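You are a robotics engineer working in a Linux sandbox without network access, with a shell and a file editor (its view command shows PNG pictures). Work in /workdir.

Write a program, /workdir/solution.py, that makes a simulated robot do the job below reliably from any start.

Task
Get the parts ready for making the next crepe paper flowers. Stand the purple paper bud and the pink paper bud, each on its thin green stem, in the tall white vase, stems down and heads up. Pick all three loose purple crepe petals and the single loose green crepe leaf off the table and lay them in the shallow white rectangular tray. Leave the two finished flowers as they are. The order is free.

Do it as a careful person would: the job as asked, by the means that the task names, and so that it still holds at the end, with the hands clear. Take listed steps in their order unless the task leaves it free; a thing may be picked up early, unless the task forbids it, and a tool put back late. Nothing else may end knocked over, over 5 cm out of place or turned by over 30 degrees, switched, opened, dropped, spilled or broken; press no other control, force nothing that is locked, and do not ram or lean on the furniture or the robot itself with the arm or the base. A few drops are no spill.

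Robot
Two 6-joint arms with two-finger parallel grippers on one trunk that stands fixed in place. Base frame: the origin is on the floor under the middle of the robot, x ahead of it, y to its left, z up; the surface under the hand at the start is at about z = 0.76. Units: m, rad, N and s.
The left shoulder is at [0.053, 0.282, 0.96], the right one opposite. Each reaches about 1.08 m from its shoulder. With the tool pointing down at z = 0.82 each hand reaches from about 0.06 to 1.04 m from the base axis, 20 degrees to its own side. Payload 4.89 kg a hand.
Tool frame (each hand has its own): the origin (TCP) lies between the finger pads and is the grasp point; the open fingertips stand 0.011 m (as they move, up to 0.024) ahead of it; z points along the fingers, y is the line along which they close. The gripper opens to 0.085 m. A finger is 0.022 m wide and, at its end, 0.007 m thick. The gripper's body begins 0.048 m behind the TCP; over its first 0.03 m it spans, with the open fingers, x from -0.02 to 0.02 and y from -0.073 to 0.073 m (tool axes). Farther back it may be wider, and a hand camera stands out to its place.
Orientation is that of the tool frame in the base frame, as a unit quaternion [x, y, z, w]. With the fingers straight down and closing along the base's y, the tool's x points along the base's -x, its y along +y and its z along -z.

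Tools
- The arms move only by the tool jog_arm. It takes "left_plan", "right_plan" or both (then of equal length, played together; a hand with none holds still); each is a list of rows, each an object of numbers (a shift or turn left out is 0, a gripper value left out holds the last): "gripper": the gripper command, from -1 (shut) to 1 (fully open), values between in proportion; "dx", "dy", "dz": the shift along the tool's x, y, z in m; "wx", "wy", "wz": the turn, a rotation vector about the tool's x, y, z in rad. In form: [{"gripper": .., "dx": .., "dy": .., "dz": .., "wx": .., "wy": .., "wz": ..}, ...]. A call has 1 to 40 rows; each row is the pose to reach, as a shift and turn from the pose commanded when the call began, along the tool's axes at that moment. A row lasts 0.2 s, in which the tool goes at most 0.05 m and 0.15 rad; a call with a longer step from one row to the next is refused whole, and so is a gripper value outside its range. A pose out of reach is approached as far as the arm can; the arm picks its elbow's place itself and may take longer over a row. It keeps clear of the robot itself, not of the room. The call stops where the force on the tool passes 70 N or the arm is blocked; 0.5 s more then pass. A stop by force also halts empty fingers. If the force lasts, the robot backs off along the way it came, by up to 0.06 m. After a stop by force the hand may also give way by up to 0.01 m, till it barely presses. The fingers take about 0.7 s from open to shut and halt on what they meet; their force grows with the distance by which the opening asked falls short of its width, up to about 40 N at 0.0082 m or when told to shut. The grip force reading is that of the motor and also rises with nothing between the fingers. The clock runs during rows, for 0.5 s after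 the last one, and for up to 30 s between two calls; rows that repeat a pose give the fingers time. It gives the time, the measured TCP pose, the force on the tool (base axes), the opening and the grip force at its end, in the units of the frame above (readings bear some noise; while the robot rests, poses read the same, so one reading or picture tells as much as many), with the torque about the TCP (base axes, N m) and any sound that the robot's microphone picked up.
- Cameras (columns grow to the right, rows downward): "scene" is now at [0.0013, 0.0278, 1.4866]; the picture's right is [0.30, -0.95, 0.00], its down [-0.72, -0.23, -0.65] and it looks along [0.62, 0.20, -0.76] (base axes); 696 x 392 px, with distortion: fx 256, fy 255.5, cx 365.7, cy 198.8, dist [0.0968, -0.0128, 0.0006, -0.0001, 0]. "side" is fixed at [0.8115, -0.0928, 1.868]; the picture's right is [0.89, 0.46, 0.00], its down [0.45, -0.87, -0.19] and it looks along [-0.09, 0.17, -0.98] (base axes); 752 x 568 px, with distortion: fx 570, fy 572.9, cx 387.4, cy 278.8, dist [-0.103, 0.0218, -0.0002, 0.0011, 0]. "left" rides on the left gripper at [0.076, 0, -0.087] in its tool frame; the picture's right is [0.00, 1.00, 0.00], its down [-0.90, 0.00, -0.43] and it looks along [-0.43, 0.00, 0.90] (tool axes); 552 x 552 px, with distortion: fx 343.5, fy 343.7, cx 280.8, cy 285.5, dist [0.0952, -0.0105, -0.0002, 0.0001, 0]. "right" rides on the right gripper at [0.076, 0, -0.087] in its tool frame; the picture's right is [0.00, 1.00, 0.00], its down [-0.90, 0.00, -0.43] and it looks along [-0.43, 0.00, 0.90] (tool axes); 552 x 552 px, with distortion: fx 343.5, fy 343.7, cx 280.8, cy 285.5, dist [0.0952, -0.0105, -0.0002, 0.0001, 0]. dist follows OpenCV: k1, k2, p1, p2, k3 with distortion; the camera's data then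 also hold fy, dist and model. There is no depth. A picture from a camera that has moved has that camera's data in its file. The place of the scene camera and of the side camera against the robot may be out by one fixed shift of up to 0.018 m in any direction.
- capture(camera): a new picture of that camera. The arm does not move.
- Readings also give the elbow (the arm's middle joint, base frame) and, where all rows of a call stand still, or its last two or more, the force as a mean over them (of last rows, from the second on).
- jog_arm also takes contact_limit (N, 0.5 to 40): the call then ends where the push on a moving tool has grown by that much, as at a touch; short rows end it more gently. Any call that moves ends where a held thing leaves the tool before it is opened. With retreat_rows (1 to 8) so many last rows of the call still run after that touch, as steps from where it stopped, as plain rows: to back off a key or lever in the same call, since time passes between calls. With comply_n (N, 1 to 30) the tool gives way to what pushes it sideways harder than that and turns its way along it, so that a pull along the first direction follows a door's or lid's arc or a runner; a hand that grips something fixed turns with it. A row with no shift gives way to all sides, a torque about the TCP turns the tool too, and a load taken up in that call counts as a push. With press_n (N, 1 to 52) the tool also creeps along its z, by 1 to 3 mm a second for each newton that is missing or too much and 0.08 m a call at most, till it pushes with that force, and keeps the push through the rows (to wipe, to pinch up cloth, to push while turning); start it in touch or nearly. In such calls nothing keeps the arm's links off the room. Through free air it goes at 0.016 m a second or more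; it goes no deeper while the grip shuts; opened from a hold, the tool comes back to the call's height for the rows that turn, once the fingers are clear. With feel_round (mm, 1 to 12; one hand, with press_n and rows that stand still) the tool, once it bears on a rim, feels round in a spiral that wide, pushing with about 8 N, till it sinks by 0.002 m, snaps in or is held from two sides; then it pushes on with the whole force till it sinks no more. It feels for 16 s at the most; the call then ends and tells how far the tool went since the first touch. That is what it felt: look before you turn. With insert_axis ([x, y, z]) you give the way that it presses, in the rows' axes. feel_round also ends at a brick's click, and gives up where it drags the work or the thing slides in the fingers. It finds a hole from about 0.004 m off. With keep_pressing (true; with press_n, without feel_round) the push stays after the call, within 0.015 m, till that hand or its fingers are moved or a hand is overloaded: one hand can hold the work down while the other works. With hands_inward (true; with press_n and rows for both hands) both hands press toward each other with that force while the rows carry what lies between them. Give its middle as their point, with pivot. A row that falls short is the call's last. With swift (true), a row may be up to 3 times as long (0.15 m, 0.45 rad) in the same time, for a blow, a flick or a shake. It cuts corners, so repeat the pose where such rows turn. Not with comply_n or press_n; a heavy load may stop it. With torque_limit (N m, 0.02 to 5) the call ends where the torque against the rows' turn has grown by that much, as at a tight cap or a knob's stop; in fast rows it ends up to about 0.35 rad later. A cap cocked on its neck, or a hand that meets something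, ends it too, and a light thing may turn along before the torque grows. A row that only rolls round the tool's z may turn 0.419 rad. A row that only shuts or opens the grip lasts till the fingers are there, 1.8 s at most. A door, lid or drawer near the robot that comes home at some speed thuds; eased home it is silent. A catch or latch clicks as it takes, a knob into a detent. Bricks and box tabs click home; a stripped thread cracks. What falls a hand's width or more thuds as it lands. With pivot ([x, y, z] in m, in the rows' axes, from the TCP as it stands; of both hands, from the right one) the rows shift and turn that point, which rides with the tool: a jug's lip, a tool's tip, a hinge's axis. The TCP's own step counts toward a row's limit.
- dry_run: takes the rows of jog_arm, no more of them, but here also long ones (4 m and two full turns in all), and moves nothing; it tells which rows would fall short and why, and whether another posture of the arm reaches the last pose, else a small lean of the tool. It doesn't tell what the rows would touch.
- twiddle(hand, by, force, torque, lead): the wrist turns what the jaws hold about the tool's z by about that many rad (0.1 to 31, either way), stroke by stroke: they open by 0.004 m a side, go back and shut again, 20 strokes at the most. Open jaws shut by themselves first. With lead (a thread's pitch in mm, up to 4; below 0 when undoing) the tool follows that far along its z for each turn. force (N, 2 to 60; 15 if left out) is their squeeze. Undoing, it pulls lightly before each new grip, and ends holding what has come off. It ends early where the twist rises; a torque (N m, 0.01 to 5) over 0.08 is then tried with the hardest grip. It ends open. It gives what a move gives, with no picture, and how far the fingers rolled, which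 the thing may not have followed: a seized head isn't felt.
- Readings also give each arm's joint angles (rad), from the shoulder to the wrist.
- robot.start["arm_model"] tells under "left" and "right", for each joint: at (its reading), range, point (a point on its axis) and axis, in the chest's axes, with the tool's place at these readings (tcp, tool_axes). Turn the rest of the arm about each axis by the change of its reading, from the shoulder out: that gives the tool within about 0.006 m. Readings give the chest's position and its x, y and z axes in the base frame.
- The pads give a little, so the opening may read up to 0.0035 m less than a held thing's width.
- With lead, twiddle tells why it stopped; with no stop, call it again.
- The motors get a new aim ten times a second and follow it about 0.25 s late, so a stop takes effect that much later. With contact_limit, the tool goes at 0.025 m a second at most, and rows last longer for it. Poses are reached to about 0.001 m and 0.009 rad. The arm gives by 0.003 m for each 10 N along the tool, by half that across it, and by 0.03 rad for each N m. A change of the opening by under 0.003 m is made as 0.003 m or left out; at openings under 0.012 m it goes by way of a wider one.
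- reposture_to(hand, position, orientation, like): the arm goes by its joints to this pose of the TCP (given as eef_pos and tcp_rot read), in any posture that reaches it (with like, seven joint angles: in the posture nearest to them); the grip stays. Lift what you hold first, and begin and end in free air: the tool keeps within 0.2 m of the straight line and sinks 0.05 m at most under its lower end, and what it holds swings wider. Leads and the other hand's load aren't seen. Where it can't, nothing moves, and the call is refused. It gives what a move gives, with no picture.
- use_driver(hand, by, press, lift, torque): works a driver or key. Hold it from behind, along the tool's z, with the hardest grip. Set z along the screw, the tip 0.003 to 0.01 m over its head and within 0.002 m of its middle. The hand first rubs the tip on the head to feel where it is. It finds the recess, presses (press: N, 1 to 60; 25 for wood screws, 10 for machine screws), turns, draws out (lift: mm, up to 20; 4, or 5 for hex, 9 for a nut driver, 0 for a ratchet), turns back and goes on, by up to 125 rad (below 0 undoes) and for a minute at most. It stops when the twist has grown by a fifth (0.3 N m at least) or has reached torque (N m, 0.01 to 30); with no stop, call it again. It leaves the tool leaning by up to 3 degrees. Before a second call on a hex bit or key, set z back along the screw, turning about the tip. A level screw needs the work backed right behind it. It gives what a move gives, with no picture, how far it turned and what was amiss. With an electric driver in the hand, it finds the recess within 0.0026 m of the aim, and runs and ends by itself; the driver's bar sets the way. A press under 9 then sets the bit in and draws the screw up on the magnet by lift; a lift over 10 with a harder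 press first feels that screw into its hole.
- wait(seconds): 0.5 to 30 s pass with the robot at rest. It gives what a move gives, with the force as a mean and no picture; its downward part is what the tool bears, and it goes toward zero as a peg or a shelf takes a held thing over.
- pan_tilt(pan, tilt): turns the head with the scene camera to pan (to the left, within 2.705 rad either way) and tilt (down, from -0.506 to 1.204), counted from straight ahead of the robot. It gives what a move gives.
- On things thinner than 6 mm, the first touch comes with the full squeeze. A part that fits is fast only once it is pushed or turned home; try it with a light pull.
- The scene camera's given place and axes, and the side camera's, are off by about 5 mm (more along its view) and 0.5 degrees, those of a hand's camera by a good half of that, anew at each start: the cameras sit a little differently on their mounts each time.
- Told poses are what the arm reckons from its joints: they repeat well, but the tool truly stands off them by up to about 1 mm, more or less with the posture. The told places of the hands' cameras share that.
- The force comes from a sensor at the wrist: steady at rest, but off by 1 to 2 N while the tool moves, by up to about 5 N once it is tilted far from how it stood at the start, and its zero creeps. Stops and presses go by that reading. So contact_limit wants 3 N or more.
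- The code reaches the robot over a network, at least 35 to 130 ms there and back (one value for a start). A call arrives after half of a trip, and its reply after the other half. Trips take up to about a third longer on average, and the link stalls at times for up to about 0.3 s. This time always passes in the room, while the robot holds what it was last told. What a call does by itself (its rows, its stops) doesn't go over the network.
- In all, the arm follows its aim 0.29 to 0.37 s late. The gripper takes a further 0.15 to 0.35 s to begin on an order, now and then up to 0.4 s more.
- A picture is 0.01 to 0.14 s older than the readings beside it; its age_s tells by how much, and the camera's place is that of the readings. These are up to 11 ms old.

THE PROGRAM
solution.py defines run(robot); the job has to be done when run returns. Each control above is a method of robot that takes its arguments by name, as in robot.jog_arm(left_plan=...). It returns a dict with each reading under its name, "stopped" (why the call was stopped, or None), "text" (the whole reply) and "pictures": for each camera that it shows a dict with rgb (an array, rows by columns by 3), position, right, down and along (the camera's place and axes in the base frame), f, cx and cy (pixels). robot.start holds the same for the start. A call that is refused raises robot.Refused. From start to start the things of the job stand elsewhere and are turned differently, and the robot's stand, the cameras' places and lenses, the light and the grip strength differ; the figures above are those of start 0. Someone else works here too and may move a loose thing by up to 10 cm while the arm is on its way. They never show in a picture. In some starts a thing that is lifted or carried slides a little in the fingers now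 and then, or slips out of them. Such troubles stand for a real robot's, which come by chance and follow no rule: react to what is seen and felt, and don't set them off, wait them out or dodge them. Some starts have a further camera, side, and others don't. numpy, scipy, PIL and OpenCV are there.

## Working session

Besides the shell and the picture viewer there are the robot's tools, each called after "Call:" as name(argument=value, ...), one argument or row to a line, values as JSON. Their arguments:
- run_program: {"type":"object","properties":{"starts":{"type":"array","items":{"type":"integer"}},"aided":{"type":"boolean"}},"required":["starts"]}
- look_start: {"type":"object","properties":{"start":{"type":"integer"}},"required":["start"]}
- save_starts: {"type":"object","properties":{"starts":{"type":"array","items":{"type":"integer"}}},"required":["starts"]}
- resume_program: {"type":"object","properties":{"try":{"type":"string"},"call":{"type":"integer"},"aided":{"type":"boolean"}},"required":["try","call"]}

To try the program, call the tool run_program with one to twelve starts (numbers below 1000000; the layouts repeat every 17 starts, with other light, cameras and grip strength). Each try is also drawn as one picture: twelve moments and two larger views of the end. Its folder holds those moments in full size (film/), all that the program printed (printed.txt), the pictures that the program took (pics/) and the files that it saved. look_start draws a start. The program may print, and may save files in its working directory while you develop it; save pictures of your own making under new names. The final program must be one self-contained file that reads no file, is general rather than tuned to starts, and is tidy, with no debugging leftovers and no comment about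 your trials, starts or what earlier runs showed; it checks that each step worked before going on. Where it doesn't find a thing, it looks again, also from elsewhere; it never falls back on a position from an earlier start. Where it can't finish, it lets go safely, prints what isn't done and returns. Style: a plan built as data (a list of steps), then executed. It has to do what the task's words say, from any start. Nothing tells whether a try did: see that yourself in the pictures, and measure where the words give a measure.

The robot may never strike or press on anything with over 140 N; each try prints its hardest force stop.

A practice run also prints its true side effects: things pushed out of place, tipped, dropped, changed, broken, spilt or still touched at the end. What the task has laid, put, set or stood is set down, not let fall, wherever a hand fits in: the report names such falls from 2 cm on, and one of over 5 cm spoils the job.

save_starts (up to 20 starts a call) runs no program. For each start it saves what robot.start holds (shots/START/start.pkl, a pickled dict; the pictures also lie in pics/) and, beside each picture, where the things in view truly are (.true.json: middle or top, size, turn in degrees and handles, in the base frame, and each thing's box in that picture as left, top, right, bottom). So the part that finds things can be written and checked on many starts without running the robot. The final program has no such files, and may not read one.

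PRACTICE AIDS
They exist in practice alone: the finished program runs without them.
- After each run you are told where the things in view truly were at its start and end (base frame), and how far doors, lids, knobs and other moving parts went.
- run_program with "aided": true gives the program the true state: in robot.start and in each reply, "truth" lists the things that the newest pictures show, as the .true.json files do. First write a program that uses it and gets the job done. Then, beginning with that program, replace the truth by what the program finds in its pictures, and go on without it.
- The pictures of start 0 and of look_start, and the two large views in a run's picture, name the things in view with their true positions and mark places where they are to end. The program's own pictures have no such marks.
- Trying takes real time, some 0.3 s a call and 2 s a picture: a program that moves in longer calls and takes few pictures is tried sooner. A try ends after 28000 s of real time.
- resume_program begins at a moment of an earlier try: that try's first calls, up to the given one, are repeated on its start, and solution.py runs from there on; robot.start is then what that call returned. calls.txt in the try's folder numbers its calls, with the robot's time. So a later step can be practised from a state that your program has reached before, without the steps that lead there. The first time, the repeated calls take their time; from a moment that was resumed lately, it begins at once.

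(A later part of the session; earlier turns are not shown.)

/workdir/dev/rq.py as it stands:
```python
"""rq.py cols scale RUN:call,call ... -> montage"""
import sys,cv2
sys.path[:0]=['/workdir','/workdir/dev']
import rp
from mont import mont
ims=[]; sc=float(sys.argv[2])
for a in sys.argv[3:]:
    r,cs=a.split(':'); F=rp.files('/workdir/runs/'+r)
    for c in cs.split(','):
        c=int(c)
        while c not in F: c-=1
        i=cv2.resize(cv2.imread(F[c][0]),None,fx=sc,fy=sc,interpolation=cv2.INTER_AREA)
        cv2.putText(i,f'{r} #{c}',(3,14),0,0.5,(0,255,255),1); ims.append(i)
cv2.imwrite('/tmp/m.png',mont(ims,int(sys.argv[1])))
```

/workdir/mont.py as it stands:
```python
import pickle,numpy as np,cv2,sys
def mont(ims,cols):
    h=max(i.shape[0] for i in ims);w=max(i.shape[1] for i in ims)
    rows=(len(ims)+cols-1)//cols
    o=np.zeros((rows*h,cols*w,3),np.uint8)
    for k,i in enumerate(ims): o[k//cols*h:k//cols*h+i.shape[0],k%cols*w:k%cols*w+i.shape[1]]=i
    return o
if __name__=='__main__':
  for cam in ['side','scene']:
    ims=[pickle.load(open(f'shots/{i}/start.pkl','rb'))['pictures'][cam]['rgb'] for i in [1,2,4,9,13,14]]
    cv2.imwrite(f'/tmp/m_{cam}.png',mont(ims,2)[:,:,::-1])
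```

Call:
run_program(
  starts=[177,194,211,200,201,202,203,204,205,206],
  aided=true,
)

```text
start 177: the program ran to its end; ended at 681 s after 385 calls; force stops 0; side effects: none; picture: runs/024_start177/film.png
truly, at the start (base frame, m): paper bud middle [0.934, 0.126, 0.767], turned -88.0 degrees; tall vase middle [0.791, -0.155, 0.855], turned 172.0 degrees; paper bud middle [0.975, 0.131, 0.767], turned -91.0 degrees; crepe petal middle [0.887, -0.214, 0.761], its own corners [[0.874, -0.189, 0.762], [0.868, -0.229, 0.762], [0.903, -0.233, 0.762], [0.905, -0.192, 0.762]], 100% lying open; petal tray middle [0.558, 0.065, 0.771], turned 111.0 degrees; crepe petal middle [0.717, 0.032, 0.761], its own corners [[0.691, 0.021, 0.762], [0.731, 0.011, 0.762], [0.737, 0.047, 0.762], [0.696, 0.052, 0.761]], 100% lying open; crepe petal middle [0.813, 0.156, 0.761], its own corners [[0.791, 0.138, 0.762], [0.831, 0.14, 0.762], [0.828, 0.175, 0.762], [0.788, 0.17, 0.761]], 100% lying open; crepe leaf middle [0.65, -0.25, 0.762], its own corners [[0.607, -0.264, 0.76], [0.681, -0.263, 0.76], [0.68, -0.236, 0.766], [0.607, -0.24, 0.766]], 100% lying open
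truly, at the end (base frame, m): paper bud middle [0.798, -0.152, 0.887], turned 63.0 degrees; tall vase middle [0.791, -0.155, 0.855], turned 172.0 degrees; paper bud middle [0.795, -0.16, 0.887], turned -23.0 degrees; crepe petal middle [0.563, 0.062, 0.782], its own corners [[0.547, 0.05, 0.767], [0.584, 0.058, 0.783], [0.58, 0.074, 0.779], [0.544, 0.063, 0.766]], 53% lying open; petal tray middle [0.558, 0.065, 0.771], turned 111.0 degrees; crepe petal middle [0.553, 0.097, 0.777], its own corners [[0.53, 0.085, 0.774], [0.57, 0.081, 0.777], [0.57, 0.112, 0.768], [0.529, 0.106, 0.769]], 88% lying open; crepe petal middle [0.571, 0.034, 0.774], its own corners [[0.555, 0.015, 0.766], [0.593, 0.028, 0.77], [0.579, 0.056, 0.773], [0.545, 0.035, 0.768]], 91% lying open; crepe leaf middle [0.557, 0.071, 0.769], its own corners [[0.515, 0.081, 0.764], [0.579, 0.046, 0.771], [0.589, 0.064, 0.777], [0.526, 0.102, 0.771]], 100% lying open
truly, parts that move: glue gun switch turns from -12 (shut) to 12 (open) degrees: -12 at the start, -12 to -12 on the way, -12 at the end; glue gun trigger turns from 0 (shut) to 18 (open) degrees: -0 at the start, -0 to -0 on the way, -0 at the end; wire stand turns from 0 (shut) to 95 (open) degrees: 0.1 at the start, 0.1 to 0.1 on the way, 0.1 at the end; pliers handle turns from 0 (shut) to 24 (open) degrees: 12 at the start, 12 to 12 on the way, 12 at the end; top right bits cabinet drawer slides from 0 (shut) to 94 (open) mm: 0 at the start, 0 to 0 on the way, 0 at the end; second right bits cabinet drawer slides from 0 (shut) to 94 (open) mm: 0 at the start, 0 to 0 on the way, 0 at the end; bottom right bits cabinet drawer slides from 0 (shut) to 94 (open) mm: 0 at the start, 0 to 0 on the way, 0 at the end; third right bits cabinet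 drawer slides from 0 (shut) to 94 (open) mm: 0 at the start, 0 to 0 on the way, 0 at the end
petal: the tray does not stay in view
pink bud: the pink bud does not stay in a grip that lets it reach the bottom of the vase
The petals and the leaf lie in the tray, and both buds stand in the vase.

start 194: the program ran to its end; ended at 379 s after 222 calls; force stops 0; side effects: none; picture: runs/024_start194/film.png
truly, at the start (base frame, m): paper bud middle [0.934, 0.126, 0.767], turned -88.0 degrees; tall vase middle [0.791, -0.155, 0.855], turned 172.0 degrees; paper bud middle [0.975, 0.131, 0.767], turned -91.0 degrees; crepe petal middle [0.887, -0.214, 0.761], its own corners [[0.874, -0.189, 0.762], [0.868, -0.229, 0.762], [0.903, -0.233, 0.762], [0.905, -0.192, 0.762]], 100% lying open; petal tray middle [0.558, 0.065, 0.771], turned 111.0 degrees; crepe petal middle [0.717, 0.032, 0.761], its own corners [[0.691, 0.021, 0.762], [0.731, 0.011, 0.762], [0.737, 0.047, 0.762], [0.696, 0.052, 0.761]], 100% lying open; crepe petal middle [0.813, 0.156, 0.761], its own corners [[0.791, 0.138, 0.762], [0.831, 0.14, 0.762], [0.828, 0.175, 0.762], [0.788, 0.17, 0.761]], 100% lying open; crepe leaf middle [0.65, -0.25, 0.762], its own corners [[0.607, -0.264, 0.76], [0.681, -0.263, 0.76], [0.68, -0.236, 0.766], [0.607, -0.24, 0.766]], 100% lying open
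truly, at the end (base frame, m): paper bud middle [0.797, -0.151, 0.887], turned 62.0 degrees; tall vase middle [0.791, -0.155, 0.855], turned 172.0 degrees; paper bud middle [0.798, -0.163, 0.888], turned 13.0 degrees; crepe petal middle [0.561, 0.057, 0.781], its own corners [[0.584, 0.069, 0.779], [0.546, 0.064, 0.766], [0.548, 0.043, 0.772], [0.583, 0.044, 0.791]], 75% lying open; petal tray middle [0.558, 0.065, 0.771], turned 111.0 degrees; crepe petal middle [0.553, 0.089, 0.776], its own corners [[0.529, 0.079, 0.773], [0.568, 0.071, 0.776], [0.571, 0.102, 0.768], [0.531, 0.102, 0.768]], 93% lying open; crepe petal middle [0.572, 0.04, 0.775], its own corners [[0.557, 0.02, 0.766], [0.595, 0.035, 0.77], [0.579, 0.062, 0.775], [0.546, 0.039, 0.769]], 91% lying open; crepe leaf middle [0.555, 0.07, 0.77], its own corners [[0.512, 0.077, 0.764], [0.579, 0.047, 0.773], [0.587, 0.065, 0.777], [0.521, 0.098, 0.771]], 98% lying open
truly, parts that move: glue gun switch turns from -12 (shut) to 12 (open) degrees: -12 at the start, -12 to -12 on the way, -12 at the end; glue gun trigger turns from 0 (shut) to 18 (open) degrees: -0 at the start, -0 to -0 on the way, -0 at the end; wire stand turns from 0 (shut) to 95 (open) degrees: 0.1 at the start, 0.1 to 0.1 on the way, 0.1 at the end; pliers handle turns from 0 (shut) to 24 (open) degrees: 12 at the start, 12 to 12 on the way, 12 at the end; second right bits cabinet drawer slides from 0 (shut) to 94 (open) mm: 0 at the start, 0 to 0 on the way, 0 at the end; bottom right bits cabinet drawer slides from 0 (shut) to 94 (open) mm: 0 at the start, 0 to 0 on the way, 0 at the end
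The petals and the leaf lie in the tray, and both buds stand in the vase.

start 211: the program ran to its end; ended at 413 s after 236 calls; force stops 0; side effects: none; picture: runs/024_start211/film.png
truly, at the start (base frame, m): paper bud middle [0.934, 0.126, 0.767], turned -88.0 degrees; tall vase middle [0.791, -0.155, 0.855], turned 172.0 degrees; paper bud middle [0.975, 0.131, 0.767], turned -91.0 degrees; crepe petal middle [0.887, -0.214, 0.761], its own corners [[0.874, -0.189, 0.762], [0.868, -0.229, 0.762], [0.903, -0.233, 0.762], [0.905, -0.192, 0.762]], 100% lying open; petal tray middle [0.558, 0.065, 0.771], turned 111.0 degrees; crepe petal middle [0.717, 0.032, 0.761], its own corners [[0.691, 0.02, 0.762], [0.731, 0.011, 0.762], [0.737, 0.047, 0.762], [0.696, 0.052, 0.761]], 100% lying open; crepe petal middle [0.813, 0.156, 0.761], its own corners [[0.791, 0.138, 0.762], [0.832, 0.139, 0.762], [0.828, 0.175, 0.762], [0.788, 0.17, 0.761]], 100% lying open; crepe leaf middle [0.65, -0.25, 0.762], its own corners [[0.607, -0.264, 0.76], [0.681, -0.264, 0.76], [0.68, -0.236, 0.766], [0.606, -0.24, 0.766]], 100% lying open
truly, at the end (base frame, m): paper bud middle [0.801, -0.146, 0.89], turned 69.0 degrees; tall vase middle [0.791, -0.155, 0.855], turned 172.0 degrees; paper bud middle [0.8, -0.161, 0.888], turned 33.0 degrees; crepe petal middle [0.553, 0.064, 0.776], its own corners [[0.536, 0.043, 0.774], [0.573, 0.06, 0.766], [0.564, 0.081, 0.768], [0.526, 0.068, 0.776]], 87% lying open; petal tray middle [0.558, 0.065, 0.771], turned 111.0 degrees; crepe petal middle [0.556, 0.102, 0.779], its own corners [[0.537, 0.084, 0.773], [0.577, 0.093, 0.772], [0.565, 0.124, 0.777], [0.529, 0.105, 0.777]], 96% lying open; crepe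 petal middle [0.582, 0.035, 0.771], its own corners [[0.563, 0.016, 0.768], [0.603, 0.025, 0.766], [0.591, 0.056, 0.766], [0.555, 0.038, 0.768]], 96% lying open; crepe leaf middle [0.549, 0.068, 0.769], its own corners [[0.548, 0.024, 0.765], [0.568, 0.095, 0.771], [0.545, 0.102, 0.773], [0.524, 0.031, 0.77]], 100% lying open
truly, parts that move: glue gun switch turns from -12 (shut) to 12 (open) degrees: -12 at the start, -12 to -12 on the way, -12 at the end; glue gun trigger turns from 0 (shut) to 18 (open) degrees: -0 at the start, -0 to -0 on the way, -0 at the end; wire stand turns from 0 (shut) to 95 (open) degrees: 0.1 at the start, 0.1 to 0.1 on the way, 0.1 at the end; pliers handle turns from 0 (shut) to 24 (open) degrees: 12 at the start, 12 to 12 on the way, 12 at the end; second right bits cabinet drawer slides from 0 (shut) to 94 (open) mm: 0 at the start, 0 to 0 on the way, 0 at the end; bottom right bits cabinet drawer slides from 0 (shut) to 94 (open) mm: 0 at the start, 0 to 0 on the way, 0 at the end
The petals and the leaf lie in the tray, and both buds stand in the vase.

start 200: the program ran to its end; ended at 672 s after 352 calls; force stops 0; side effects: vase tipped; vase was pushed out of place; picture: runs/024_start200/film.png
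truly, at the start (base frame, m): paper bud middle [0.784, 0.026, 0.767], turned -88.0 degrees; tall vase middle [0.425, -0.149, 0.855], turned -15.0 degrees; paper bud middle [0.825, 0.031, 0.767], turned -91.0 degrees; crepe petal middle [0.737, -0.314, 0.761], its own corners [[0.724, -0.289, 0.762], [0.718, -0.329, 0.762], [0.753, -0.333, 0.762], [0.755, -0.292, 0.762]], 100% lying open; petal tray middle [0.486, 0.072, 0.771], turned -112.0 degrees; crepe petal middle [0.567, -0.068, 0.761], its own corners [[0.541, -0.079, 0.762], [0.581, -0.089, 0.762], [0.587, -0.053, 0.762], [0.546, -0.048, 0.761]], 100% lying open; crepe petal middle [0.663, 0.056, 0.761], its own corners [[0.641, 0.038, 0.762], [0.681, 0.04, 0.762], [0.678, 0.075, 0.762], [0.638, 0.07, 0.761]], 100% lying open; crepe leaf middle [0.5, -0.35, 0.762], its own corners [[0.457, -0.364, 0.76], [0.531, -0.363, 0.76], [0.53, -0.336, 0.766], [0.457, -0.34, 0.766]], 100% lying open
truly, at the end (base frame, m): paper bud middle [0.585, -0.172, 0.801], turned -1.0 degrees; tall vase middle [0.539, -0.17, 0.804], turned 64.0 degrees; paper bud middle [0.681, -0.264, 0.767], turned -134.0 degrees; crepe petal middle [0.492, 0.122, 0.773], its own corners [[0.518, 0.116, 0.773], [0.489, 0.143, 0.765], [0.469, 0.118, 0.769], [0.504, 0.098, 0.774]], 92% lying open; petal tray middle [0.486, 0.072, 0.771], turned -113.0 degrees; crepe petal middle [0.49, 0.069, 0.779], its own corners [[0.465, 0.067, 0.769], [0.5, 0.048, 0.778], [0.512, 0.078, 0.777], [0.474, 0.088, 0.768]], 93% lying open; crepe petal middle [0.464, 0.03, 0.773], its own corners [[0.489, 0.035, 0.767], [0.452, 0.051, 0.773], [0.444, 0.019, 0.768], [0.484, 0.012, 0.766]], 96% lying open; crepe leaf middle [0.479, 0.078, 0.769], its own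 corners [[0.452, 0.042, 0.768], [0.51, 0.087, 0.774], [0.496, 0.107, 0.77], [0.437, 0.062, 0.767]], 100% lying open; glue gun middle [0.713, -0.588, 0.821], turned -90.0 degrees; glue gun switch middle [0.673, -0.572, 0.797], turned to -12.0 degrees (shut -12.0, open 12.0); glue gun trigger middle [0.73, -0.588, 0.795], turned to -0.0 degrees (shut 0.0, open 18.0); magenta paper flower middle [0.906, -0.424, 0.793], turned -90.0 degrees; pliers handle middle [0.795, -0.726, 0.767], turned to 12.0 degrees (shut 0.0, open 24.0); long-nose pliers middle [0.818, -0.76, 0.767], turned -4.0 degrees; pink paper flower middle [0.925, -0.361, 0.792], turned -90.0 degrees
truly, parts that move: glue gun switch turns from -12 (shut) to 12 (open) degrees: -12 at the start, -12 to -12 on the way, -12 at the end; glue gun trigger turns from 0 (shut) to 18 (open) degrees: -0 at the start, -0 to -0 on the way, -0 at the end; wire stand turns from 0 (shut) to 95 (open) degrees: 0.1 at the start, 0.1 to 0.1 on the way, 0.1 at the end; pliers handle turns from 0 (shut) to 24 (open) degrees: 12 at the start, 12 to 12 on the way, 12 at the end; top right bits cabinet drawer slides from 0 (shut) to 94 (open) mm: 0 at the start, 0 to 0 on the way, 0 at the end; second right bits cabinet drawer slides from 0 (shut) to 94 (open) mm: 0 at the start, 0 to 0 on the way, 0 at the end; top third bits cabinet drawer slides from 0 (shut) to 94 (open) mm: 0 at the start, 0 to 0 on the way, 0 at the end; third right bits cabinet drawer slides from 0 (shut) to 94 (open) mm: 0 at the start, 0 to 0 on the way, 0 at the end
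pink bud: the pink bud is not to be seen in the right hand
pink bud: the vase and the tray are not both to be seen
pink bud: the vase and the tray are not both to be seen
pink bud: the vase and the tray are not both to be seen
the vase and the tray are not both to be seen
pink bud: the vase and the tray are not both to be seen
pink bud: the vase and the tray are not both to be seen
ABORT

start 201: the program ran to its end; ended at 377 s after 224 calls; force stops 0; side effects: none; picture: runs/024_start201/film.png
truly, at the start (base frame, m): paper bud middle [0.884, 0.076, 0.767], turned -88.0 degrees; tall vase middle [0.775, 0.021, 0.855], turned 171.0 degrees; paper bud middle [0.925, 0.081, 0.767], turned -91.0 degrees; crepe petal middle [0.837, -0.264, 0.761], its own corners [[0.824, -0.239, 0.762], [0.818, -0.279, 0.762], [0.853, -0.283, 0.762], [0.855, -0.242, 0.762]], 100% lying open; petal tray middle [0.521, -0.122, 0.771], turned -64.0 degrees; crepe petal middle [0.667, -0.018, 0.761], its own corners [[0.641, -0.029, 0.762], [0.681, -0.039, 0.762], [0.687, -0.003, 0.762], [0.646, 0.002, 0.761]], 100% lying open; crepe petal middle [0.763, 0.106, 0.761], its own corners [[0.741, 0.088, 0.762], [0.781, 0.09, 0.762], [0.778, 0.125, 0.762], [0.738, 0.12, 0.761]], 100% lying open; crepe leaf middle [0.6, -0.3, 0.762], its own corners [[0.557, -0.314, 0.76], [0.631, -0.313, 0.76], [0.63, -0.286, 0.766], [0.557, -0.29, 0.766]], 100% lying open
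truly, at the end (base frame, m): paper bud middle [0.783, 0.025, 0.888], turned 79.0 degrees; tall vase middle [0.775, 0.021, 0.855], turned 170.0 degrees; paper bud middle [0.782, 0.017, 0.888], turned 18.0 degrees; crepe petal middle [0.511, -0.129, 0.775], its own corners [[0.53, -0.111, 0.777], [0.491, -0.119, 0.767], [0.502, -0.149, 0.766], [0.537, -0.131, 0.775]], 92% lying open; petal tray middle [0.521, -0.122, 0.771], turned -63.0 degrees; crepe petal middle [0.494, -0.095, 0.776], its own corners [[0.513, -0.077, 0.771], [0.474, -0.088, 0.767], [0.485, -0.116, 0.774], [0.521, -0.097, 0.775]], 91% lying open; crepe petal middle [0.543, -0.152, 0.774], its own corners [[0.529, -0.172, 0.765], [0.566, -0.158, 0.772], [0.55, -0.129, 0.775], [0.517, -0.151, 0.767]], 98% lying open; crepe leaf middle [0.517, -0.124, 0.769], its own corners [[0.474, -0.117, 0.764], [0.541, -0.147, 0.77], [0.55, -0.126, 0.775], [0.484, -0.095, 0.77]], 100% lying open
truly, parts that move: glue gun switch turns from -12 (shut) to 12 (open) degrees: -12 at the start, -12 to -12 on the way, -12 at the end; glue gun trigger turns from 0 (shut) to 18 (open) degrees: -0 at the start, -0 to -0 on the way, -0 at the end; wire stand turns from 0 (shut) to 95 (open) degrees: 0.1 at the start, 0.1 to 0.1 on the way, 0.1 at the end; top right bits cabinet drawer slides from 0 (shut) to 94 (open) mm: 0 at the start, 0 to 0 on the way, 0 at the end; second right bits cabinet drawer slides from 0 (shut) to 94 (open) mm: 0 at the start, 0 to 0 on the way, 0 at the end; second third bits cabinet drawer slides from 0 (shut) to 94 (open) mm: 0 at the start, 0 to 0 on the way, 0 at the end; top third bits cabinet drawer slides from 0 (shut) to 94 (open) mm: 0 at the start, 0 to 0 on the way, 0 at the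 end; bottom right bits cabinet drawer slides from 0 (shut) to 94 (open) mm: 0 at the start, 0 to 0 on the way, 0 at the end
The petals and the leaf lie in the tray, and both buds stand in the vase.

start 202: the program ran to its end; ended at 356 s after 220 calls; force stops 0; side effects: none; picture: runs/024_start202/film.png
truly, at the start (base frame, m): paper bud middle [0.884, 0.026, 0.767], turned -88.0 degrees; tall vase middle [0.801, -0.055, 0.855], turned -179.0 degrees; paper bud middle [0.925, 0.031, 0.767], turned -91.0 degrees; crepe petal middle [0.837, -0.314, 0.761], its own corners [[0.824, -0.289, 0.762], [0.818, -0.329, 0.762], [0.853, -0.333, 0.762], [0.855, -0.292, 0.762]], 100% lying open; petal tray middle [0.546, 0.106, 0.771], turned -167.0 degrees; crepe petal middle [0.667, -0.068, 0.761], its own corners [[0.641, -0.08, 0.762], [0.681, -0.089, 0.762], [0.687, -0.053, 0.762], [0.646, -0.048, 0.761]], 100% lying open; crepe petal middle [0.763, 0.056, 0.761], its own corners [[0.741, 0.038, 0.762], [0.781, 0.039, 0.762], [0.778, 0.075, 0.762], [0.738, 0.07, 0.761]], 100% lying open; crepe leaf middle [0.6, -0.35, 0.762], its own corners [[0.557, -0.364, 0.76], [0.631, -0.364, 0.76], [0.63, -0.336, 0.766], [0.556, -0.34, 0.766]], 100% lying open
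truly, at the end (base frame, m): paper bud middle [0.805, -0.047, 0.889], turned 78.0 degrees; tall vase middle [0.802, -0.055, 0.855], turned -176.0 degrees; paper bud middle [0.81, -0.057, 0.888], turned 29.0 degrees; crepe petal middle [0.582, 0.105, 0.771], its own corners [[0.566, 0.126, 0.768], [0.569, 0.086, 0.766], [0.6, 0.092, 0.766], [0.588, 0.13, 0.768]], 98% lying open; petal tray middle [0.546, 0.106, 0.771], turned -167.0 degrees; crepe petal middle [0.546, 0.099, 0.772], its own corners [[0.536, 0.124, 0.77], [0.529, 0.084, 0.766], [0.561, 0.082, 0.766], [0.559, 0.123, 0.771]], 94% lying open; crepe petal middle [0.504, 0.113, 0.775], its own corners [[0.509, 0.087, 0.769], [0.524, 0.125, 0.773], [0.494, 0.132, 0.769], [0.489, 0.092, 0.767]], 92% lying open; crepe leaf middle [0.532, 0.113, 0.77], its own corners [[0.511, 0.074, 0.765], [0.562, 0.127, 0.771], [0.545, 0.144, 0.774], [0.494, 0.091, 0.77]], 100% lying open
truly, parts that move: glue gun switch turns from -12 (shut) to 12 (open) degrees: -12 at the start, -12 to -12 on the way, -12 at the end; glue gun trigger turns from 0 (shut) to 18 (open) degrees: -0 at the start, -0 to -0 on the way, -0 at the end; wire stand turns from 0 (shut) to 95 (open) degrees: 0.1 at the start, 0.1 to 0.1 on the way, 0.1 at the end; top right bits cabinet drawer slides from 0 (shut) to 94 (open) mm: 0 at the start, 0 to 0 on the way, 0 at the end; second third bits cabinet drawer slides from 0 (shut) to 94 (open) mm: 0 at the start, 0 to 0 on the way, 0 at the end; top third bits cabinet drawer slides from 0 (shut) to 94 (open) mm: 0 at the start, 0 to 0 on the way, 0 at the end; second right bits cabinet drawer slides from 0 (shut) to 94 (open) mm: 0 at the start, 0 to 0 on the way, 0 at the end
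The petals and the leaf lie in the tray, and both buds stand in the vase.

start 203: the program ran to its end; ended at 435 s after 254 calls; force stops 0; side effects: none; picture: runs/024_start203/film.png
truly, at the start (base frame, m): paper bud middle [0.884, 0.026, 0.767], turned -88.0 degrees; tall vase middle [0.678, -0.233, 0.855], turned -157.0 degrees; paper bud middle [0.925, 0.031, 0.767], turned -91.0 degrees; crepe petal middle [0.837, -0.314, 0.761], its own corners [[0.824, -0.289, 0.762], [0.818, -0.329, 0.762], [0.853, -0.333, 0.762], [0.855, -0.292, 0.762]], 100% lying open; petal tray middle [0.418, 0.096, 0.771], turned -62.0 degrees; crepe petal middle [0.667, -0.068, 0.761], its own corners [[0.641, -0.08, 0.762], [0.681, -0.089, 0.762], [0.687, -0.053, 0.762], [0.646, -0.048, 0.761]], 100% lying open; crepe petal middle [0.763, 0.056, 0.761], its own corners [[0.741, 0.038, 0.762], [0.781, 0.039, 0.762], [0.778, 0.075, 0.762], [0.738, 0.07, 0.761]], 100% lying open; crepe leaf middle [0.6, -0.35, 0.762], its own corners [[0.557, -0.364, 0.76], [0.631, -0.364, 0.76], [0.63, -0.336, 0.766], [0.556, -0.34, 0.766]], 100% lying open
truly, at the end (base frame, m): paper bud middle [0.684, -0.228, 0.888], turned 68.0 degrees; tall vase middle [0.678, -0.233, 0.855], turned -157.0 degrees; paper bud middle [0.687, -0.239, 0.888], turned 30.0 degrees; crepe petal middle [0.419, 0.1, 0.779], its own corners [[0.433, 0.121, 0.784], [0.399, 0.103, 0.771], [0.413, 0.085, 0.765], [0.444, 0.106, 0.78]], 73% lying open; petal tray middle [0.418, 0.096, 0.771], turned -62.0 degrees; crepe petal middle [0.375, 0.143, 0.772], its own corners [[0.358, 0.124, 0.768], [0.397, 0.135, 0.766], [0.384, 0.164, 0.766], [0.349, 0.144, 0.768]], 94% lying open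; crepe petal middle [0.446, 0.064, 0.774], its own corners [[0.429, 0.046, 0.765], [0.468, 0.055, 0.772], [0.456, 0.085, 0.774], [0.42, 0.068, 0.767]], 95% lying open; crepe leaf middle [0.417, 0.091, 0.769], its own corners [[0.373, 0.094, 0.764], [0.443, 0.07, 0.769], [0.451, 0.093, 0.774], [0.381, 0.117, 0.77]], 100% lying open
truly, parts that move: glue gun switch turns from -12 (shut) to 12 (open) degrees: -12 at the start, -12 to -12 on the way, -12 at the end; glue gun trigger turns from 0 (shut) to 18 (open) degrees: -0 at the start, -0 to -0 on the way, -0 at the end; wire stand turns from 0 (shut) to 95 (open) degrees: 0.1 at the start, 0.1 to 0.1 on the way, 0.1 at the end; pliers handle turns from 0 (shut) to 24 (open) degrees: 12 at the start, 12 to 12 on the way, 12 at the end; top right bits cabinet drawer slides from 0 (shut) to 94 (open) mm: 0 at the start, 0 to 0 on the way, 0 at the end; second right bits cabinet drawer slides from 0 (shut) to 94 (open) mm: 0 at the start, 0 to 0 on the way, 0 at the end
petal: the tray is no longer where it was
The petals and the leaf lie in the tray, and both buds stand in the vase.

start 204: the program ran to its end; ended at 348 s after 213 calls; force stops 0; side effects: none; picture: runs/024_start204/film.png
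truly, at the start (base frame, m): paper bud middle [0.934, 0.126, 0.767], turned -88.0 degrees; tall vase middle [0.99, -0.079, 0.855], turned -103.0 degrees; paper bud middle [0.975, 0.131, 0.767], turned -91.0 degrees; crepe petal middle [0.887, -0.214, 0.761], its own corners [[0.874, -0.189, 0.762], [0.868, -0.229, 0.762], [0.903, -0.233, 0.762], [0.905, -0.192, 0.762]], 100% lying open; petal tray middle [0.484, 0.07, 0.771], turned -147.0 degrees; crepe petal middle [0.717, 0.032, 0.761], its own corners [[0.691, 0.02, 0.762], [0.731, 0.011, 0.762], [0.737, 0.047, 0.762], [0.696, 0.052, 0.761]], 100% lying open; crepe petal middle [0.813, 0.156, 0.761], its own corners [[0.791, 0.138, 0.762], [0.832, 0.139, 0.762], [0.828, 0.175, 0.762], [0.788, 0.17, 0.761]], 100% lying open; crepe leaf middle [0.65, -0.25, 0.762], its own corners [[0.607, -0.264, 0.76], [0.681, -0.264, 0.76], [0.68, -0.236, 0.766], [0.606, -0.24, 0.766]], 100% lying open
truly, at the end (base frame, m): paper bud middle [0.993, -0.074, 0.887], turned 46.0 degrees; tall vase middle [0.99, -0.079, 0.855], turned -103.0 degrees; paper bud middle [0.987, -0.085, 0.89], turned 58.0 degrees; crepe petal middle [0.448, 0.033, 0.774], its own corners [[0.427, 0.049, 0.773], [0.442, 0.012, 0.764], [0.471, 0.027, 0.768], [0.448, 0.06, 0.776]], 96% lying open; petal tray middle [0.484, 0.07, 0.771], turned -147.0 degrees; crepe petal middle [0.479, 0.08, 0.773], its own corners [[0.504, 0.069, 0.774], [0.481, 0.101, 0.764], [0.457, 0.08, 0.766], [0.487, 0.054, 0.774]], 94% lying open; crepe petal middle [0.525, 0.103, 0.771], its own corners [[0.539, 0.08, 0.768], [0.539, 0.121, 0.766], [0.507, 0.117, 0.766], [0.517, 0.077, 0.768]], 98% lying open; crepe leaf middle [0.477, 0.068, 0.769], its own corners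 [[0.433, 0.063, 0.769], [0.506, 0.053, 0.776], [0.51, 0.075, 0.77], [0.437, 0.087, 0.765]], 100% lying open
truly, parts that move: glue gun switch turns from -12 (shut) to 12 (open) degrees: -12 at the start, -12 to -12 on the way, -12 at the end; glue gun trigger turns from 0 (shut) to 18 (open) degrees: -0 at the start, -0 to -0 on the way, -0 at the end; wire stand turns from 0 (shut) to 95 (open) degrees: 0.1 at the start, 0.1 to 0.1 on the way, 0.1 at the end; pliers handle turns from 0 (shut) to 24 (open) degrees: 12 at the start, 12 to 12 on the way, 12 at the end; second third bits cabinet drawer slides from 0 (shut) to 94 (open) mm: 0 at the start, 0 to 0 on the way, 0 at the end; top right bits cabinet drawer slides from 0 (shut) to 94 (open) mm: 0 at the start, 0 to 0 on the way, 0 at the end; second right bits cabinet drawer slides from 0 (shut) to 94 (open) mm: 0 at the start, 0 to 0 on the way, 0 at the end
The petals and the leaf lie in the tray, and both buds stand in the vase.

start 205: the program ran to its end; ended at 378 s after 216 calls; force stops 0; side effects: none; picture: runs/024_start205/film.png
truly, at the start (base frame, m): paper bud middle [0.884, -0.024, 0.767], turned -88.0 degrees; tall vase middle [0.66, -0.251, 0.855], turned -66.0 degrees; paper bud middle [0.925, -0.019, 0.767], turned -91.0 degrees; crepe petal middle [0.837, -0.364, 0.761], its own corners [[0.824, -0.339, 0.762], [0.818, -0.379, 0.762], [0.853, -0.383, 0.762], [0.855, -0.342, 0.762]], 100% lying open; petal tray middle [0.537, 0.05, 0.771], turned -5.0 degrees; crepe petal middle [0.667, -0.118, 0.761], its own corners [[0.641, -0.129, 0.762], [0.681, -0.139, 0.762], [0.687, -0.103, 0.762], [0.646, -0.098, 0.761]], 100% lying open; crepe petal middle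 [0.763, 0.006, 0.761], its own corners [[0.741, -0.012, 0.762], [0.781, -0.01, 0.762], [0.778, 0.025, 0.762], [0.738, 0.02, 0.761]], 100% lying open; crepe leaf middle [0.6, -0.4, 0.762], its own corners [[0.557, -0.414, 0.76], [0.631, -0.413, 0.76], [0.63, -0.386, 0.766], [0.557, -0.39, 0.766]], 100% lying open
truly, at the end (base frame, m): paper bud middle [0.67, -0.256, 0.888], turned 37.0 degrees; tall vase middle [0.661, -0.251, 0.855], turned -66.0 degrees; paper bud middle [0.669, -0.241, 0.89], turned 74.0 degrees; crepe petal middle [0.537, 0.041, 0.776], its own corners [[0.531, 0.067, 0.776], [0.516, 0.03, 0.776], [0.546, 0.022, 0.767], [0.552, 0.062, 0.77]], 92% lying open; petal tray middle [0.537, 0.05, 0.771], turned -5.0 degrees; crepe petal middle [0.512, 0.045, 0.771], its own corners [[0.5, 0.07, 0.771], [0.496, 0.03, 0.765], [0.529, 0.03, 0.765], [0.524, 0.07, 0.771]], 95% lying open; crepe petal middle [0.579, 0.054, 0.774], its own corners [[0.585, 0.03, 0.765], [0.598, 0.068, 0.773], [0.566, 0.074, 0.773], [0.563, 0.034, 0.765]], 93% lying open; crepe leaf middle [0.535, 0.064, 0.769], its own corners [[0.495, 0.044, 0.764], [0.568, 0.058, 0.767], [0.563, 0.082, 0.773], [0.491, 0.068, 0.77]], 100% lying open
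truly, parts that move: glue gun switch turns from -12 (shut) to 12 (open) degrees: -12 at the start, -12 to -12 on the way, -12 at the end; glue gun trigger turns from 0 (shut) to 18 (open) degrees: -0 at the start, -0 to -0 on the way, -0 at the end; wire stand turns from 0 (shut) to 95 (open) degrees: 0.1 at the start, 0.1 to 0.1 on the way, 0.1 at the end; pliers handle turns from 0 (shut) to 24 (open) degrees: 12 at the start, 12 to 12 on the way, 12 at the end; top right bits cabinet drawer slides from 0 (shut) to 94 (open) mm: 0 at the start, 0 to 0 on the way, 0 at the end; second right bits cabinet drawer slides from 0 (shut) to 94 (open) mm: 0 at the start, 0 to 0 on the way, 0 at the end; bottom right bits cabinet drawer slides from 0 (shut) to 94 (open) mm: 0 at the start, 0 to 0 on the way, 0 at the end
The petals and the leaf lie in the tray, and both buds stand in the vase.

start 206: the program ran to its end; ended at 399 s after 228 calls; force stops 0; side effects: none; picture: runs/024_start206/film.png
truly, at the start (base frame, m): paper bud middle [0.884, 0.026, 0.767], turned -88.0 degrees; tall vase middle [0.735, -0.237, 0.855], turned -89.0 degrees; paper bud middle [0.925, 0.031, 0.767], turned -91.0 degrees; crepe petal middle [0.837, -0.314, 0.761], its own corners [[0.824, -0.289, 0.762], [0.818, -0.329, 0.762], [0.853, -0.333, 0.762], [0.855, -0.292, 0.762]], 100% lying open; petal tray middle [0.475, -0.082, 0.771], turned -18.0 degrees; crepe petal middle [0.667, -0.068, 0.761], its own corners [[0.641, -0.079, 0.762], [0.681, -0.089, 0.762], [0.687, -0.053, 0.762], [0.646, -0.048, 0.761]], 100% lying open; crepe petal middle [0.763, 0.056, 0.761], its own corners [[0.741, 0.038, 0.762], [0.781, 0.04, 0.762], [0.778, 0.075, 0.762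], [0.738, 0.07, 0.761]], 100% lying open; crepe leaf middle [0.6, -0.35, 0.762], its own corners [[0.557, -0.364, 0.76], [0.631, -0.363, 0.76], [0.63, -0.336, 0.766], [0.557, -0.34, 0.766]], 100% lying open
truly, at the end (base frame, m): paper bud middle [0.74, -0.234, 0.887], turned 42.0 degrees; tall vase middle [0.735, -0.237, 0.855], turned -89.0 degrees; paper bud middle [0.729, -0.238, 0.89], turned 38.0 degrees; crepe petal middle [0.44, -0.055, 0.774], its own corners [[0.43, -0.031, 0.766], [0.427, -0.072, 0.769], [0.449, -0.075, 0.769], [0.456, -0.035, 0.766]], 87% lying open; petal tray middle [0.475, -0.082, 0.771], turned -18.0 degrees; crepe petal middle [0.464, -0.081, 0.776], its own corners [[0.473, -0.057, 0.769], [0.442, -0.083, 0.77], [0.466, -0.105, 0.776], [0.489, -0.072, 0.772]], 92% lying open; crepe petal middle [0.504, -0.085, 0.779], its own corners [[0.499, -0.111, 0.777], [0.526, -0.081, 0.776], [0.5, -0.063, 0.772], [0.481, -0.099, 0.775]], 94% lying open; crepe leaf middle [0.472, -0.082, 0.769], its own corners [[0.431, -0.1, 0.77], [0.504, -0.089, 0.776], [0.501, -0.067, 0.771], [0.428, -0.076, 0.765]], 100% lying open
truly, parts that move: glue gun switch turns from -12 (shut) to 12 (open) degrees: -12 at the start, -12 to -12 on the way, -12 at the end; glue gun trigger turns from 0 (shut) to 18 (open) degrees: -0 at the start, -0 to -0 on the way, -0 at the end; wire stand turns from 0 (shut) to 95 (open) degrees: 0.1 at the start, 0.1 to 0.1 on the way, 0.1 at the end; pliers handle turns from 0 (shut) to 24 (open) degrees: 12 at the start, 12 to 12 on the way, 12 at the end; top right bits cabinet drawer slides from 0 (shut) to 94 (open) mm: 0 at the start, 0 to 0 on the way, 0 at the end; second right bits cabinet drawer slides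 from 0 (shut) to 94 (open) mm: 0 at the start, 0 to 0 on the way, 0 at the end; bottom right bits cabinet drawer slides from 0 (shut) to 94 (open) mm: 0 at the start, 0 to 0 on the way, 0 at the end
The petals and the leaf lie in the tray, and both buds stand in the vase.
```

```bash
cd /workdir; cat dev/lg.sh; grep -v "truth" runs/024_start200/log.txt | awk '/stand_in_vase \[., pink/{f=1} f' | head -90 | cut -c1-220
```

```text
#!/bin/bash
# lg.sh RUN from to : compact log between call numbers
awk -v a=$2 -v b=$3 '{ if (match($0,/^   #[0-9]+/)) n=substr($0,5,RLENGTH-4)+0; if (n>=a && n<=b) print }' /workdir/runs/$1/log.txt | grep -v -E "${4:-truth|find_tray|find_vase None}" | sed -e 's/; the commanded pose.*//' -e 's/the force on the tool changed by as much as was asked/touch/' | cut -c1-210
>> stand_in_vase [., pink bud]
>> next_loose [., pink bud]
  = next_loose Bud([0.8267 0.1511 0.7621],[-0.016  -0.999   0.0411]) (0.0s)
>> take_bud [., pink bud, Bud([0.8267 0.1511 0.7621],[-0.016  -0.999   0.0411])]
  = plan_insertion [[0.1861 0.9825 0.    ], 1] (0.1s)
  = plan_insertion [[ 0.3124 -0.9499  0.    ], -1] (0.1s)
  = plan_stem_grasp [left, Pose([0.8248 0.0333 0.7839],x[0.02 1.   0.  ],z[ 0.  0. -1.])] (0.1s)
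   #166 right 2 rows  t 274.7 [0.4059, -0.2242, 1.0802] gap 0.0851 F [-0.5, 0.8, -0.6] 
   #167 right 13 rows  t 277.9 [0.4208, -0.5002, 1.2203] gap 0.0851 F [-0.8, 0.5, 0.3] 
>> look_closer [., left, pink bud, Bud([0.8267 0.1511 0.7621],[-0.016  -0.999   0.0411])]
   #168 left 19 rows  t 282.5 [0.772, -0.0004, 1.0507] gap 0.0851 F [-0.5, -0.3, 0.0] 
   #169 capture left
  = find_vase None (0.0s)
  = look_closer [Bud([0.827  0.1535 0.7623],[-0.0181 -0.999   0.0405]), .] (0.3s)
  = plan_insertion [[0.1861 0.9825 0.    ], 1] (0.0s)
  = plan_insertion [[ 0.3124 -0.9499  0.    ], -1] (0.1s)
  = plan_stem_grasp [left, Pose([0.8249 0.0356 0.7839],x[0.02 1.   0.  ],z[ 0.  0. -1.])] (0.1s)
   #170 left 9 rows  t 285.3 [0.8264, 0.0355, 0.8895] gap 0.0851 F [0.2, -0.2, 0.7] 
   #171 capture left
   #172 left 1 rows  t 287.0 [0.8264, 0.0355, 0.889] gap 0.0141 F [-0.5, 0.3, -0.2] 
>> land [., left, Pose([0.8251 0.0322 0.7839],x[0.02 1.   0.  ],z[ 0.  0. -1.])]
   #173 left 4 rows  t 288.4 [0.8251, 0.0312, 0.7997] gap 0.0141 F [0.2, 0.3, 0.9] 
   #174 left 6 rows {'contact_limit': 3} t 290.1 [0.825, 0.0326, 0.7849] gap 0.0141 F [0.2, 0.2, 1.8] stopped in row 6 (left hand): the force on the tool changed by as much as was asked; the commanded pose now lies on th
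   #175 left 1 rows  t 291.3 [0.825, 0.0327, 0.7849] gap 0.0053 F [0.4, 0.1, 1.1] 
>> lift [., left]
   #176 left 6 rows  t 293.2 [0.8249, 0.0324, 0.8896] gap 0.0053 F [0.2, 0.1, 0.1] 
  = take_bud left (0.8s)
>> pass_bud [., left]
  = plan_handover [Pose([0.6797 0.0147 1.1682],x[-0.02  0.03 -1.  ],z[ 0.57 -0.82 -0.04]), [0.5735 0.8192 0.    ]] (0.0s)
   #177 left 13 rows  t 296.6 [0.6802, 0.0152, 1.1683] gap 0.0053 F [2.0, -4.6, -0.2] 
   #178 right 11 rows  t 299.7 [0.6301, -0.0842, 1.3234] gap 0.0851 F [0.0, 0.8, 0.1] 
   #179 capture right
>> measure_grip [., left, .]
  = measure_grip Bud([0.6904 0.0007 1.0429],[ 0.0048 -0.0047  1.    ]) (0.0s)
   #180 right 3 rows  t 301.0 [0.653, -0.0562, 1.2808] gap 0.035 F [-0.4, 0.7, 0.1] 
   #181 right 3 rows  t 302.2 [0.6722, -0.0271, 1.2457] gap 0.035 F [-0.1, 0.6, 0.3] 
   #182 right 7 rows {'contact_limit': 3} t 304.2 [0.6851, -0.0094, 1.2232] gap 0.035 F [-0.4, 1.0, -0.1] 
   #183 right 1 rows  t 305.6 [0.6846, -0.0094, 1.2233] gap 0.0049 F [-2.0, 2.4, 0.6] 
   #184 left 1 rows  t 307.1 [0.6805, 0.015, 1.1683] gap 0.03 F [1.0, -4.6, 0.1] 
   #185 left 6 rows  t 308.9 [0.6056, 0.1213, 1.174] gap 0.03 F [1.3, -5.4, 0.3] 
  = pass_bud right (0.2s)
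>> insert_bud [., right]
   #186 left 14 rows  t 312.5 [0.4198, 0.5004, 1.219] gap 0.03 F [0.1, 0.0, 0.0] 
  = plan_insertion [[0.1861 0.9825 0.    ], 1] (0.0s)
   #187 right 14 rows  t 316.1 [0.3871, -0.3441, 1.1816] gap 0.0049 F [0.8, 0.8, 0.2] 
   #188 right 2 rows  t 317.1 [0.3846, -0.2833, 1.1563] gap 0.0049 F [-0.7, 0.7, -0.1] 
   #189 capture right
>> vase_stays [., [.]]
  = find_vase [ 0.425 -0.152  0.76 ] (0.0s)
  = vase_stays True (0.0s)
   #190 right 6 rows  t 319.2 [0.4119, -0.1453, 1.1561] gap 0.0049 F [0.0, 0.6, -0.5] 
   #191 left 13 rows  t 322.7 [0.3587, -0.0517, 1.2581] gap 0.0851 F [-0.3, -1.4, -0.3] 
   #192 capture left
>> measure_grip [., right, .]
  = measure_grip Bud([ 0.425  -0.1447  0.978 ],[-0.06    0.0546  0.9967]) (0.1s)
>> vase_stays [., [.]]
  = find_vase [ 0.426 -0.151  0.76 ] (0.0s)
  = vase_stays True (0.0s)
>> vase_stays [., [., .]]
  = find_vase [ 0.426 -0.151  0.76 ] (0.1s)
  = vase_stays True (0.1s)
   #193 right 1 rows  t 323.8 [0.4134, -0.1441, 1.1435] gap 0.0049 F [-0.5, 1.0, -0.4] 
   #194 right 15 rows {'contact_limit': 3} t 327.4 [0.4175, -0.1485, 1.0776] gap 0.0049 F [0.1, 1.1, 0.0] 
   #195 capture left
>> measure_grip [., right, .]
!! FAILED Failed('the pink bud is not to be seen in the right hand')
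>> get_clear [.]
>> draw_back [., left]
>> draw_back [., right]
>> put_back [., left]
>> put_back [., right]
   #196 left 13 rows  t 330.9 [0.4197, 0.5, 1.2197] gap 0.0851 F [0.4, 0.1, 0.2] 
   #197 right 6 rows  t 332.9 [0.5976, -0.1478, 1.0787] gap 0.0049 F [-0.9, 1.1, -0.1] 
   #198 right 10 rows  t 335.5 [0.6389, -0.0738, 1.224] gap 0.0049 F [-0.1, -0.2, -0.7] 
   #199 capture right
   #200 right 22 rows  t 340.8 [0.6088, -0.339, 0.8942] gap 0.0046 F [-0.8, 1.6, 0.3] 
   #201 right 1 rows  t 341.8 [0.5895, -0.3507, 0.8794] gap 0.0046 F [-0.7, 0.7, -0.5] 
   #202 right 1 rows  t 342.6 [0.588, -0.3506, 0.8584] gap 0.0046 F [-0.8, 1.3, 0.3] 
>> set_down [., right, Pose([ 0.6414 -0.2986  0.7833],x[0.5 0.5 0.7],z[ 0.5   0.5  -0.71]), 0.02]
   #203 right 4 rows  t 344.0 [0.6324, -0.3087, 0.7975] gap 0.0046 F [-1.0, 1.1, 1.0] 
   #204 right 5 rows {'contact_limit': 3} t 345.7 [0.6389, -0.3012, 0.7867] gap 0.0046 F [-0.8, 1.7, 0.8] stopped in row 5 (right hand): the force on the tool changed by as much as was asked; the commanded pose now lies 
   #205 right 1 rows  t 346.5 [0.6376, -0.3026, 0.7891] gap 0.0046 F [-0.7, 1.1, 0.0] 
>> let_go [., right, 0.02]
   #206 right 1 rows  t 347.8 [0.6377, -0.3027, 0.7891] gap 0.0201 F [-0.6, 1.2, -0.2] 
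>> lift [., right]
   #207 right 6 rows  t 349.6 [0.5851, -0.3554, 0.8625] gap 0.0201 F [-0.4, 1.5, -0.5] 
   #208 right 1 rows  t 350.5 [0.5847, -0.3553, 0.8806] gap 0.0201 F [-0.7, 0.8, 0.1] 
   #209 right 20 rows  t 355.1 [0.4183, -0.5004, 1.2195] gap 0.0201 F [0.3, 1.0, -1.1] 
>> stand_in_vase [., pink bud]
>> next_loose [., pink bud]
```

View /workdir/runs/024_start200/film.png

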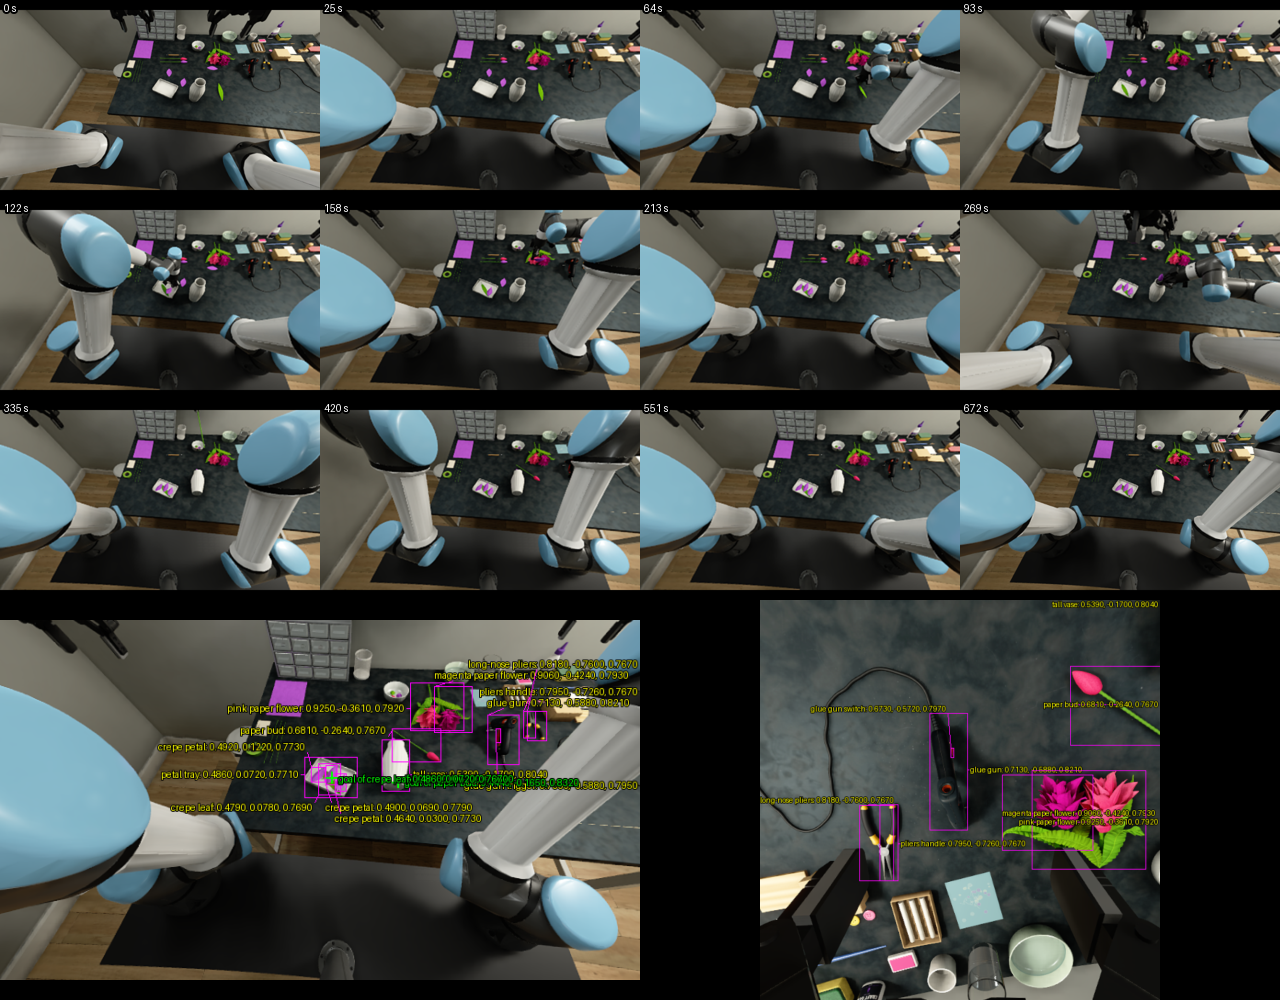

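```bash
cd /workdir; python dev/rq.py 2 1.0 024_start200:192,195; dev/lg.sh 024_start177 60 330 "truth|find_vase|plan_insertion|vase_stays" | grep -n "FAILED\|>> lay_piece\|>> insert_bud\|>> stand_in" 
```

```text
11:>> lay_piece [., left, petal]
61:>> lay_piece [., left, petal]
128:>> lay_piece [., right, petal]
185:!! FAILED Failed('the tray does not stay in view')
241:>> lay_piece [., right, petal]
272:>> stand_in_vase [., purple bud]
307:>> insert_bud [., right]
335:>> stand_in_vase [., pink bud]
371:>> insert_bud [., right]
412:>> insert_bud [., right]
453:>> insert_bud [., right]
464:!! FAILED Failed('the pink bud does not stay in a grip that lets it reach the bottom of the vase')
487:>> stand_in_vase [., pink bud]
```

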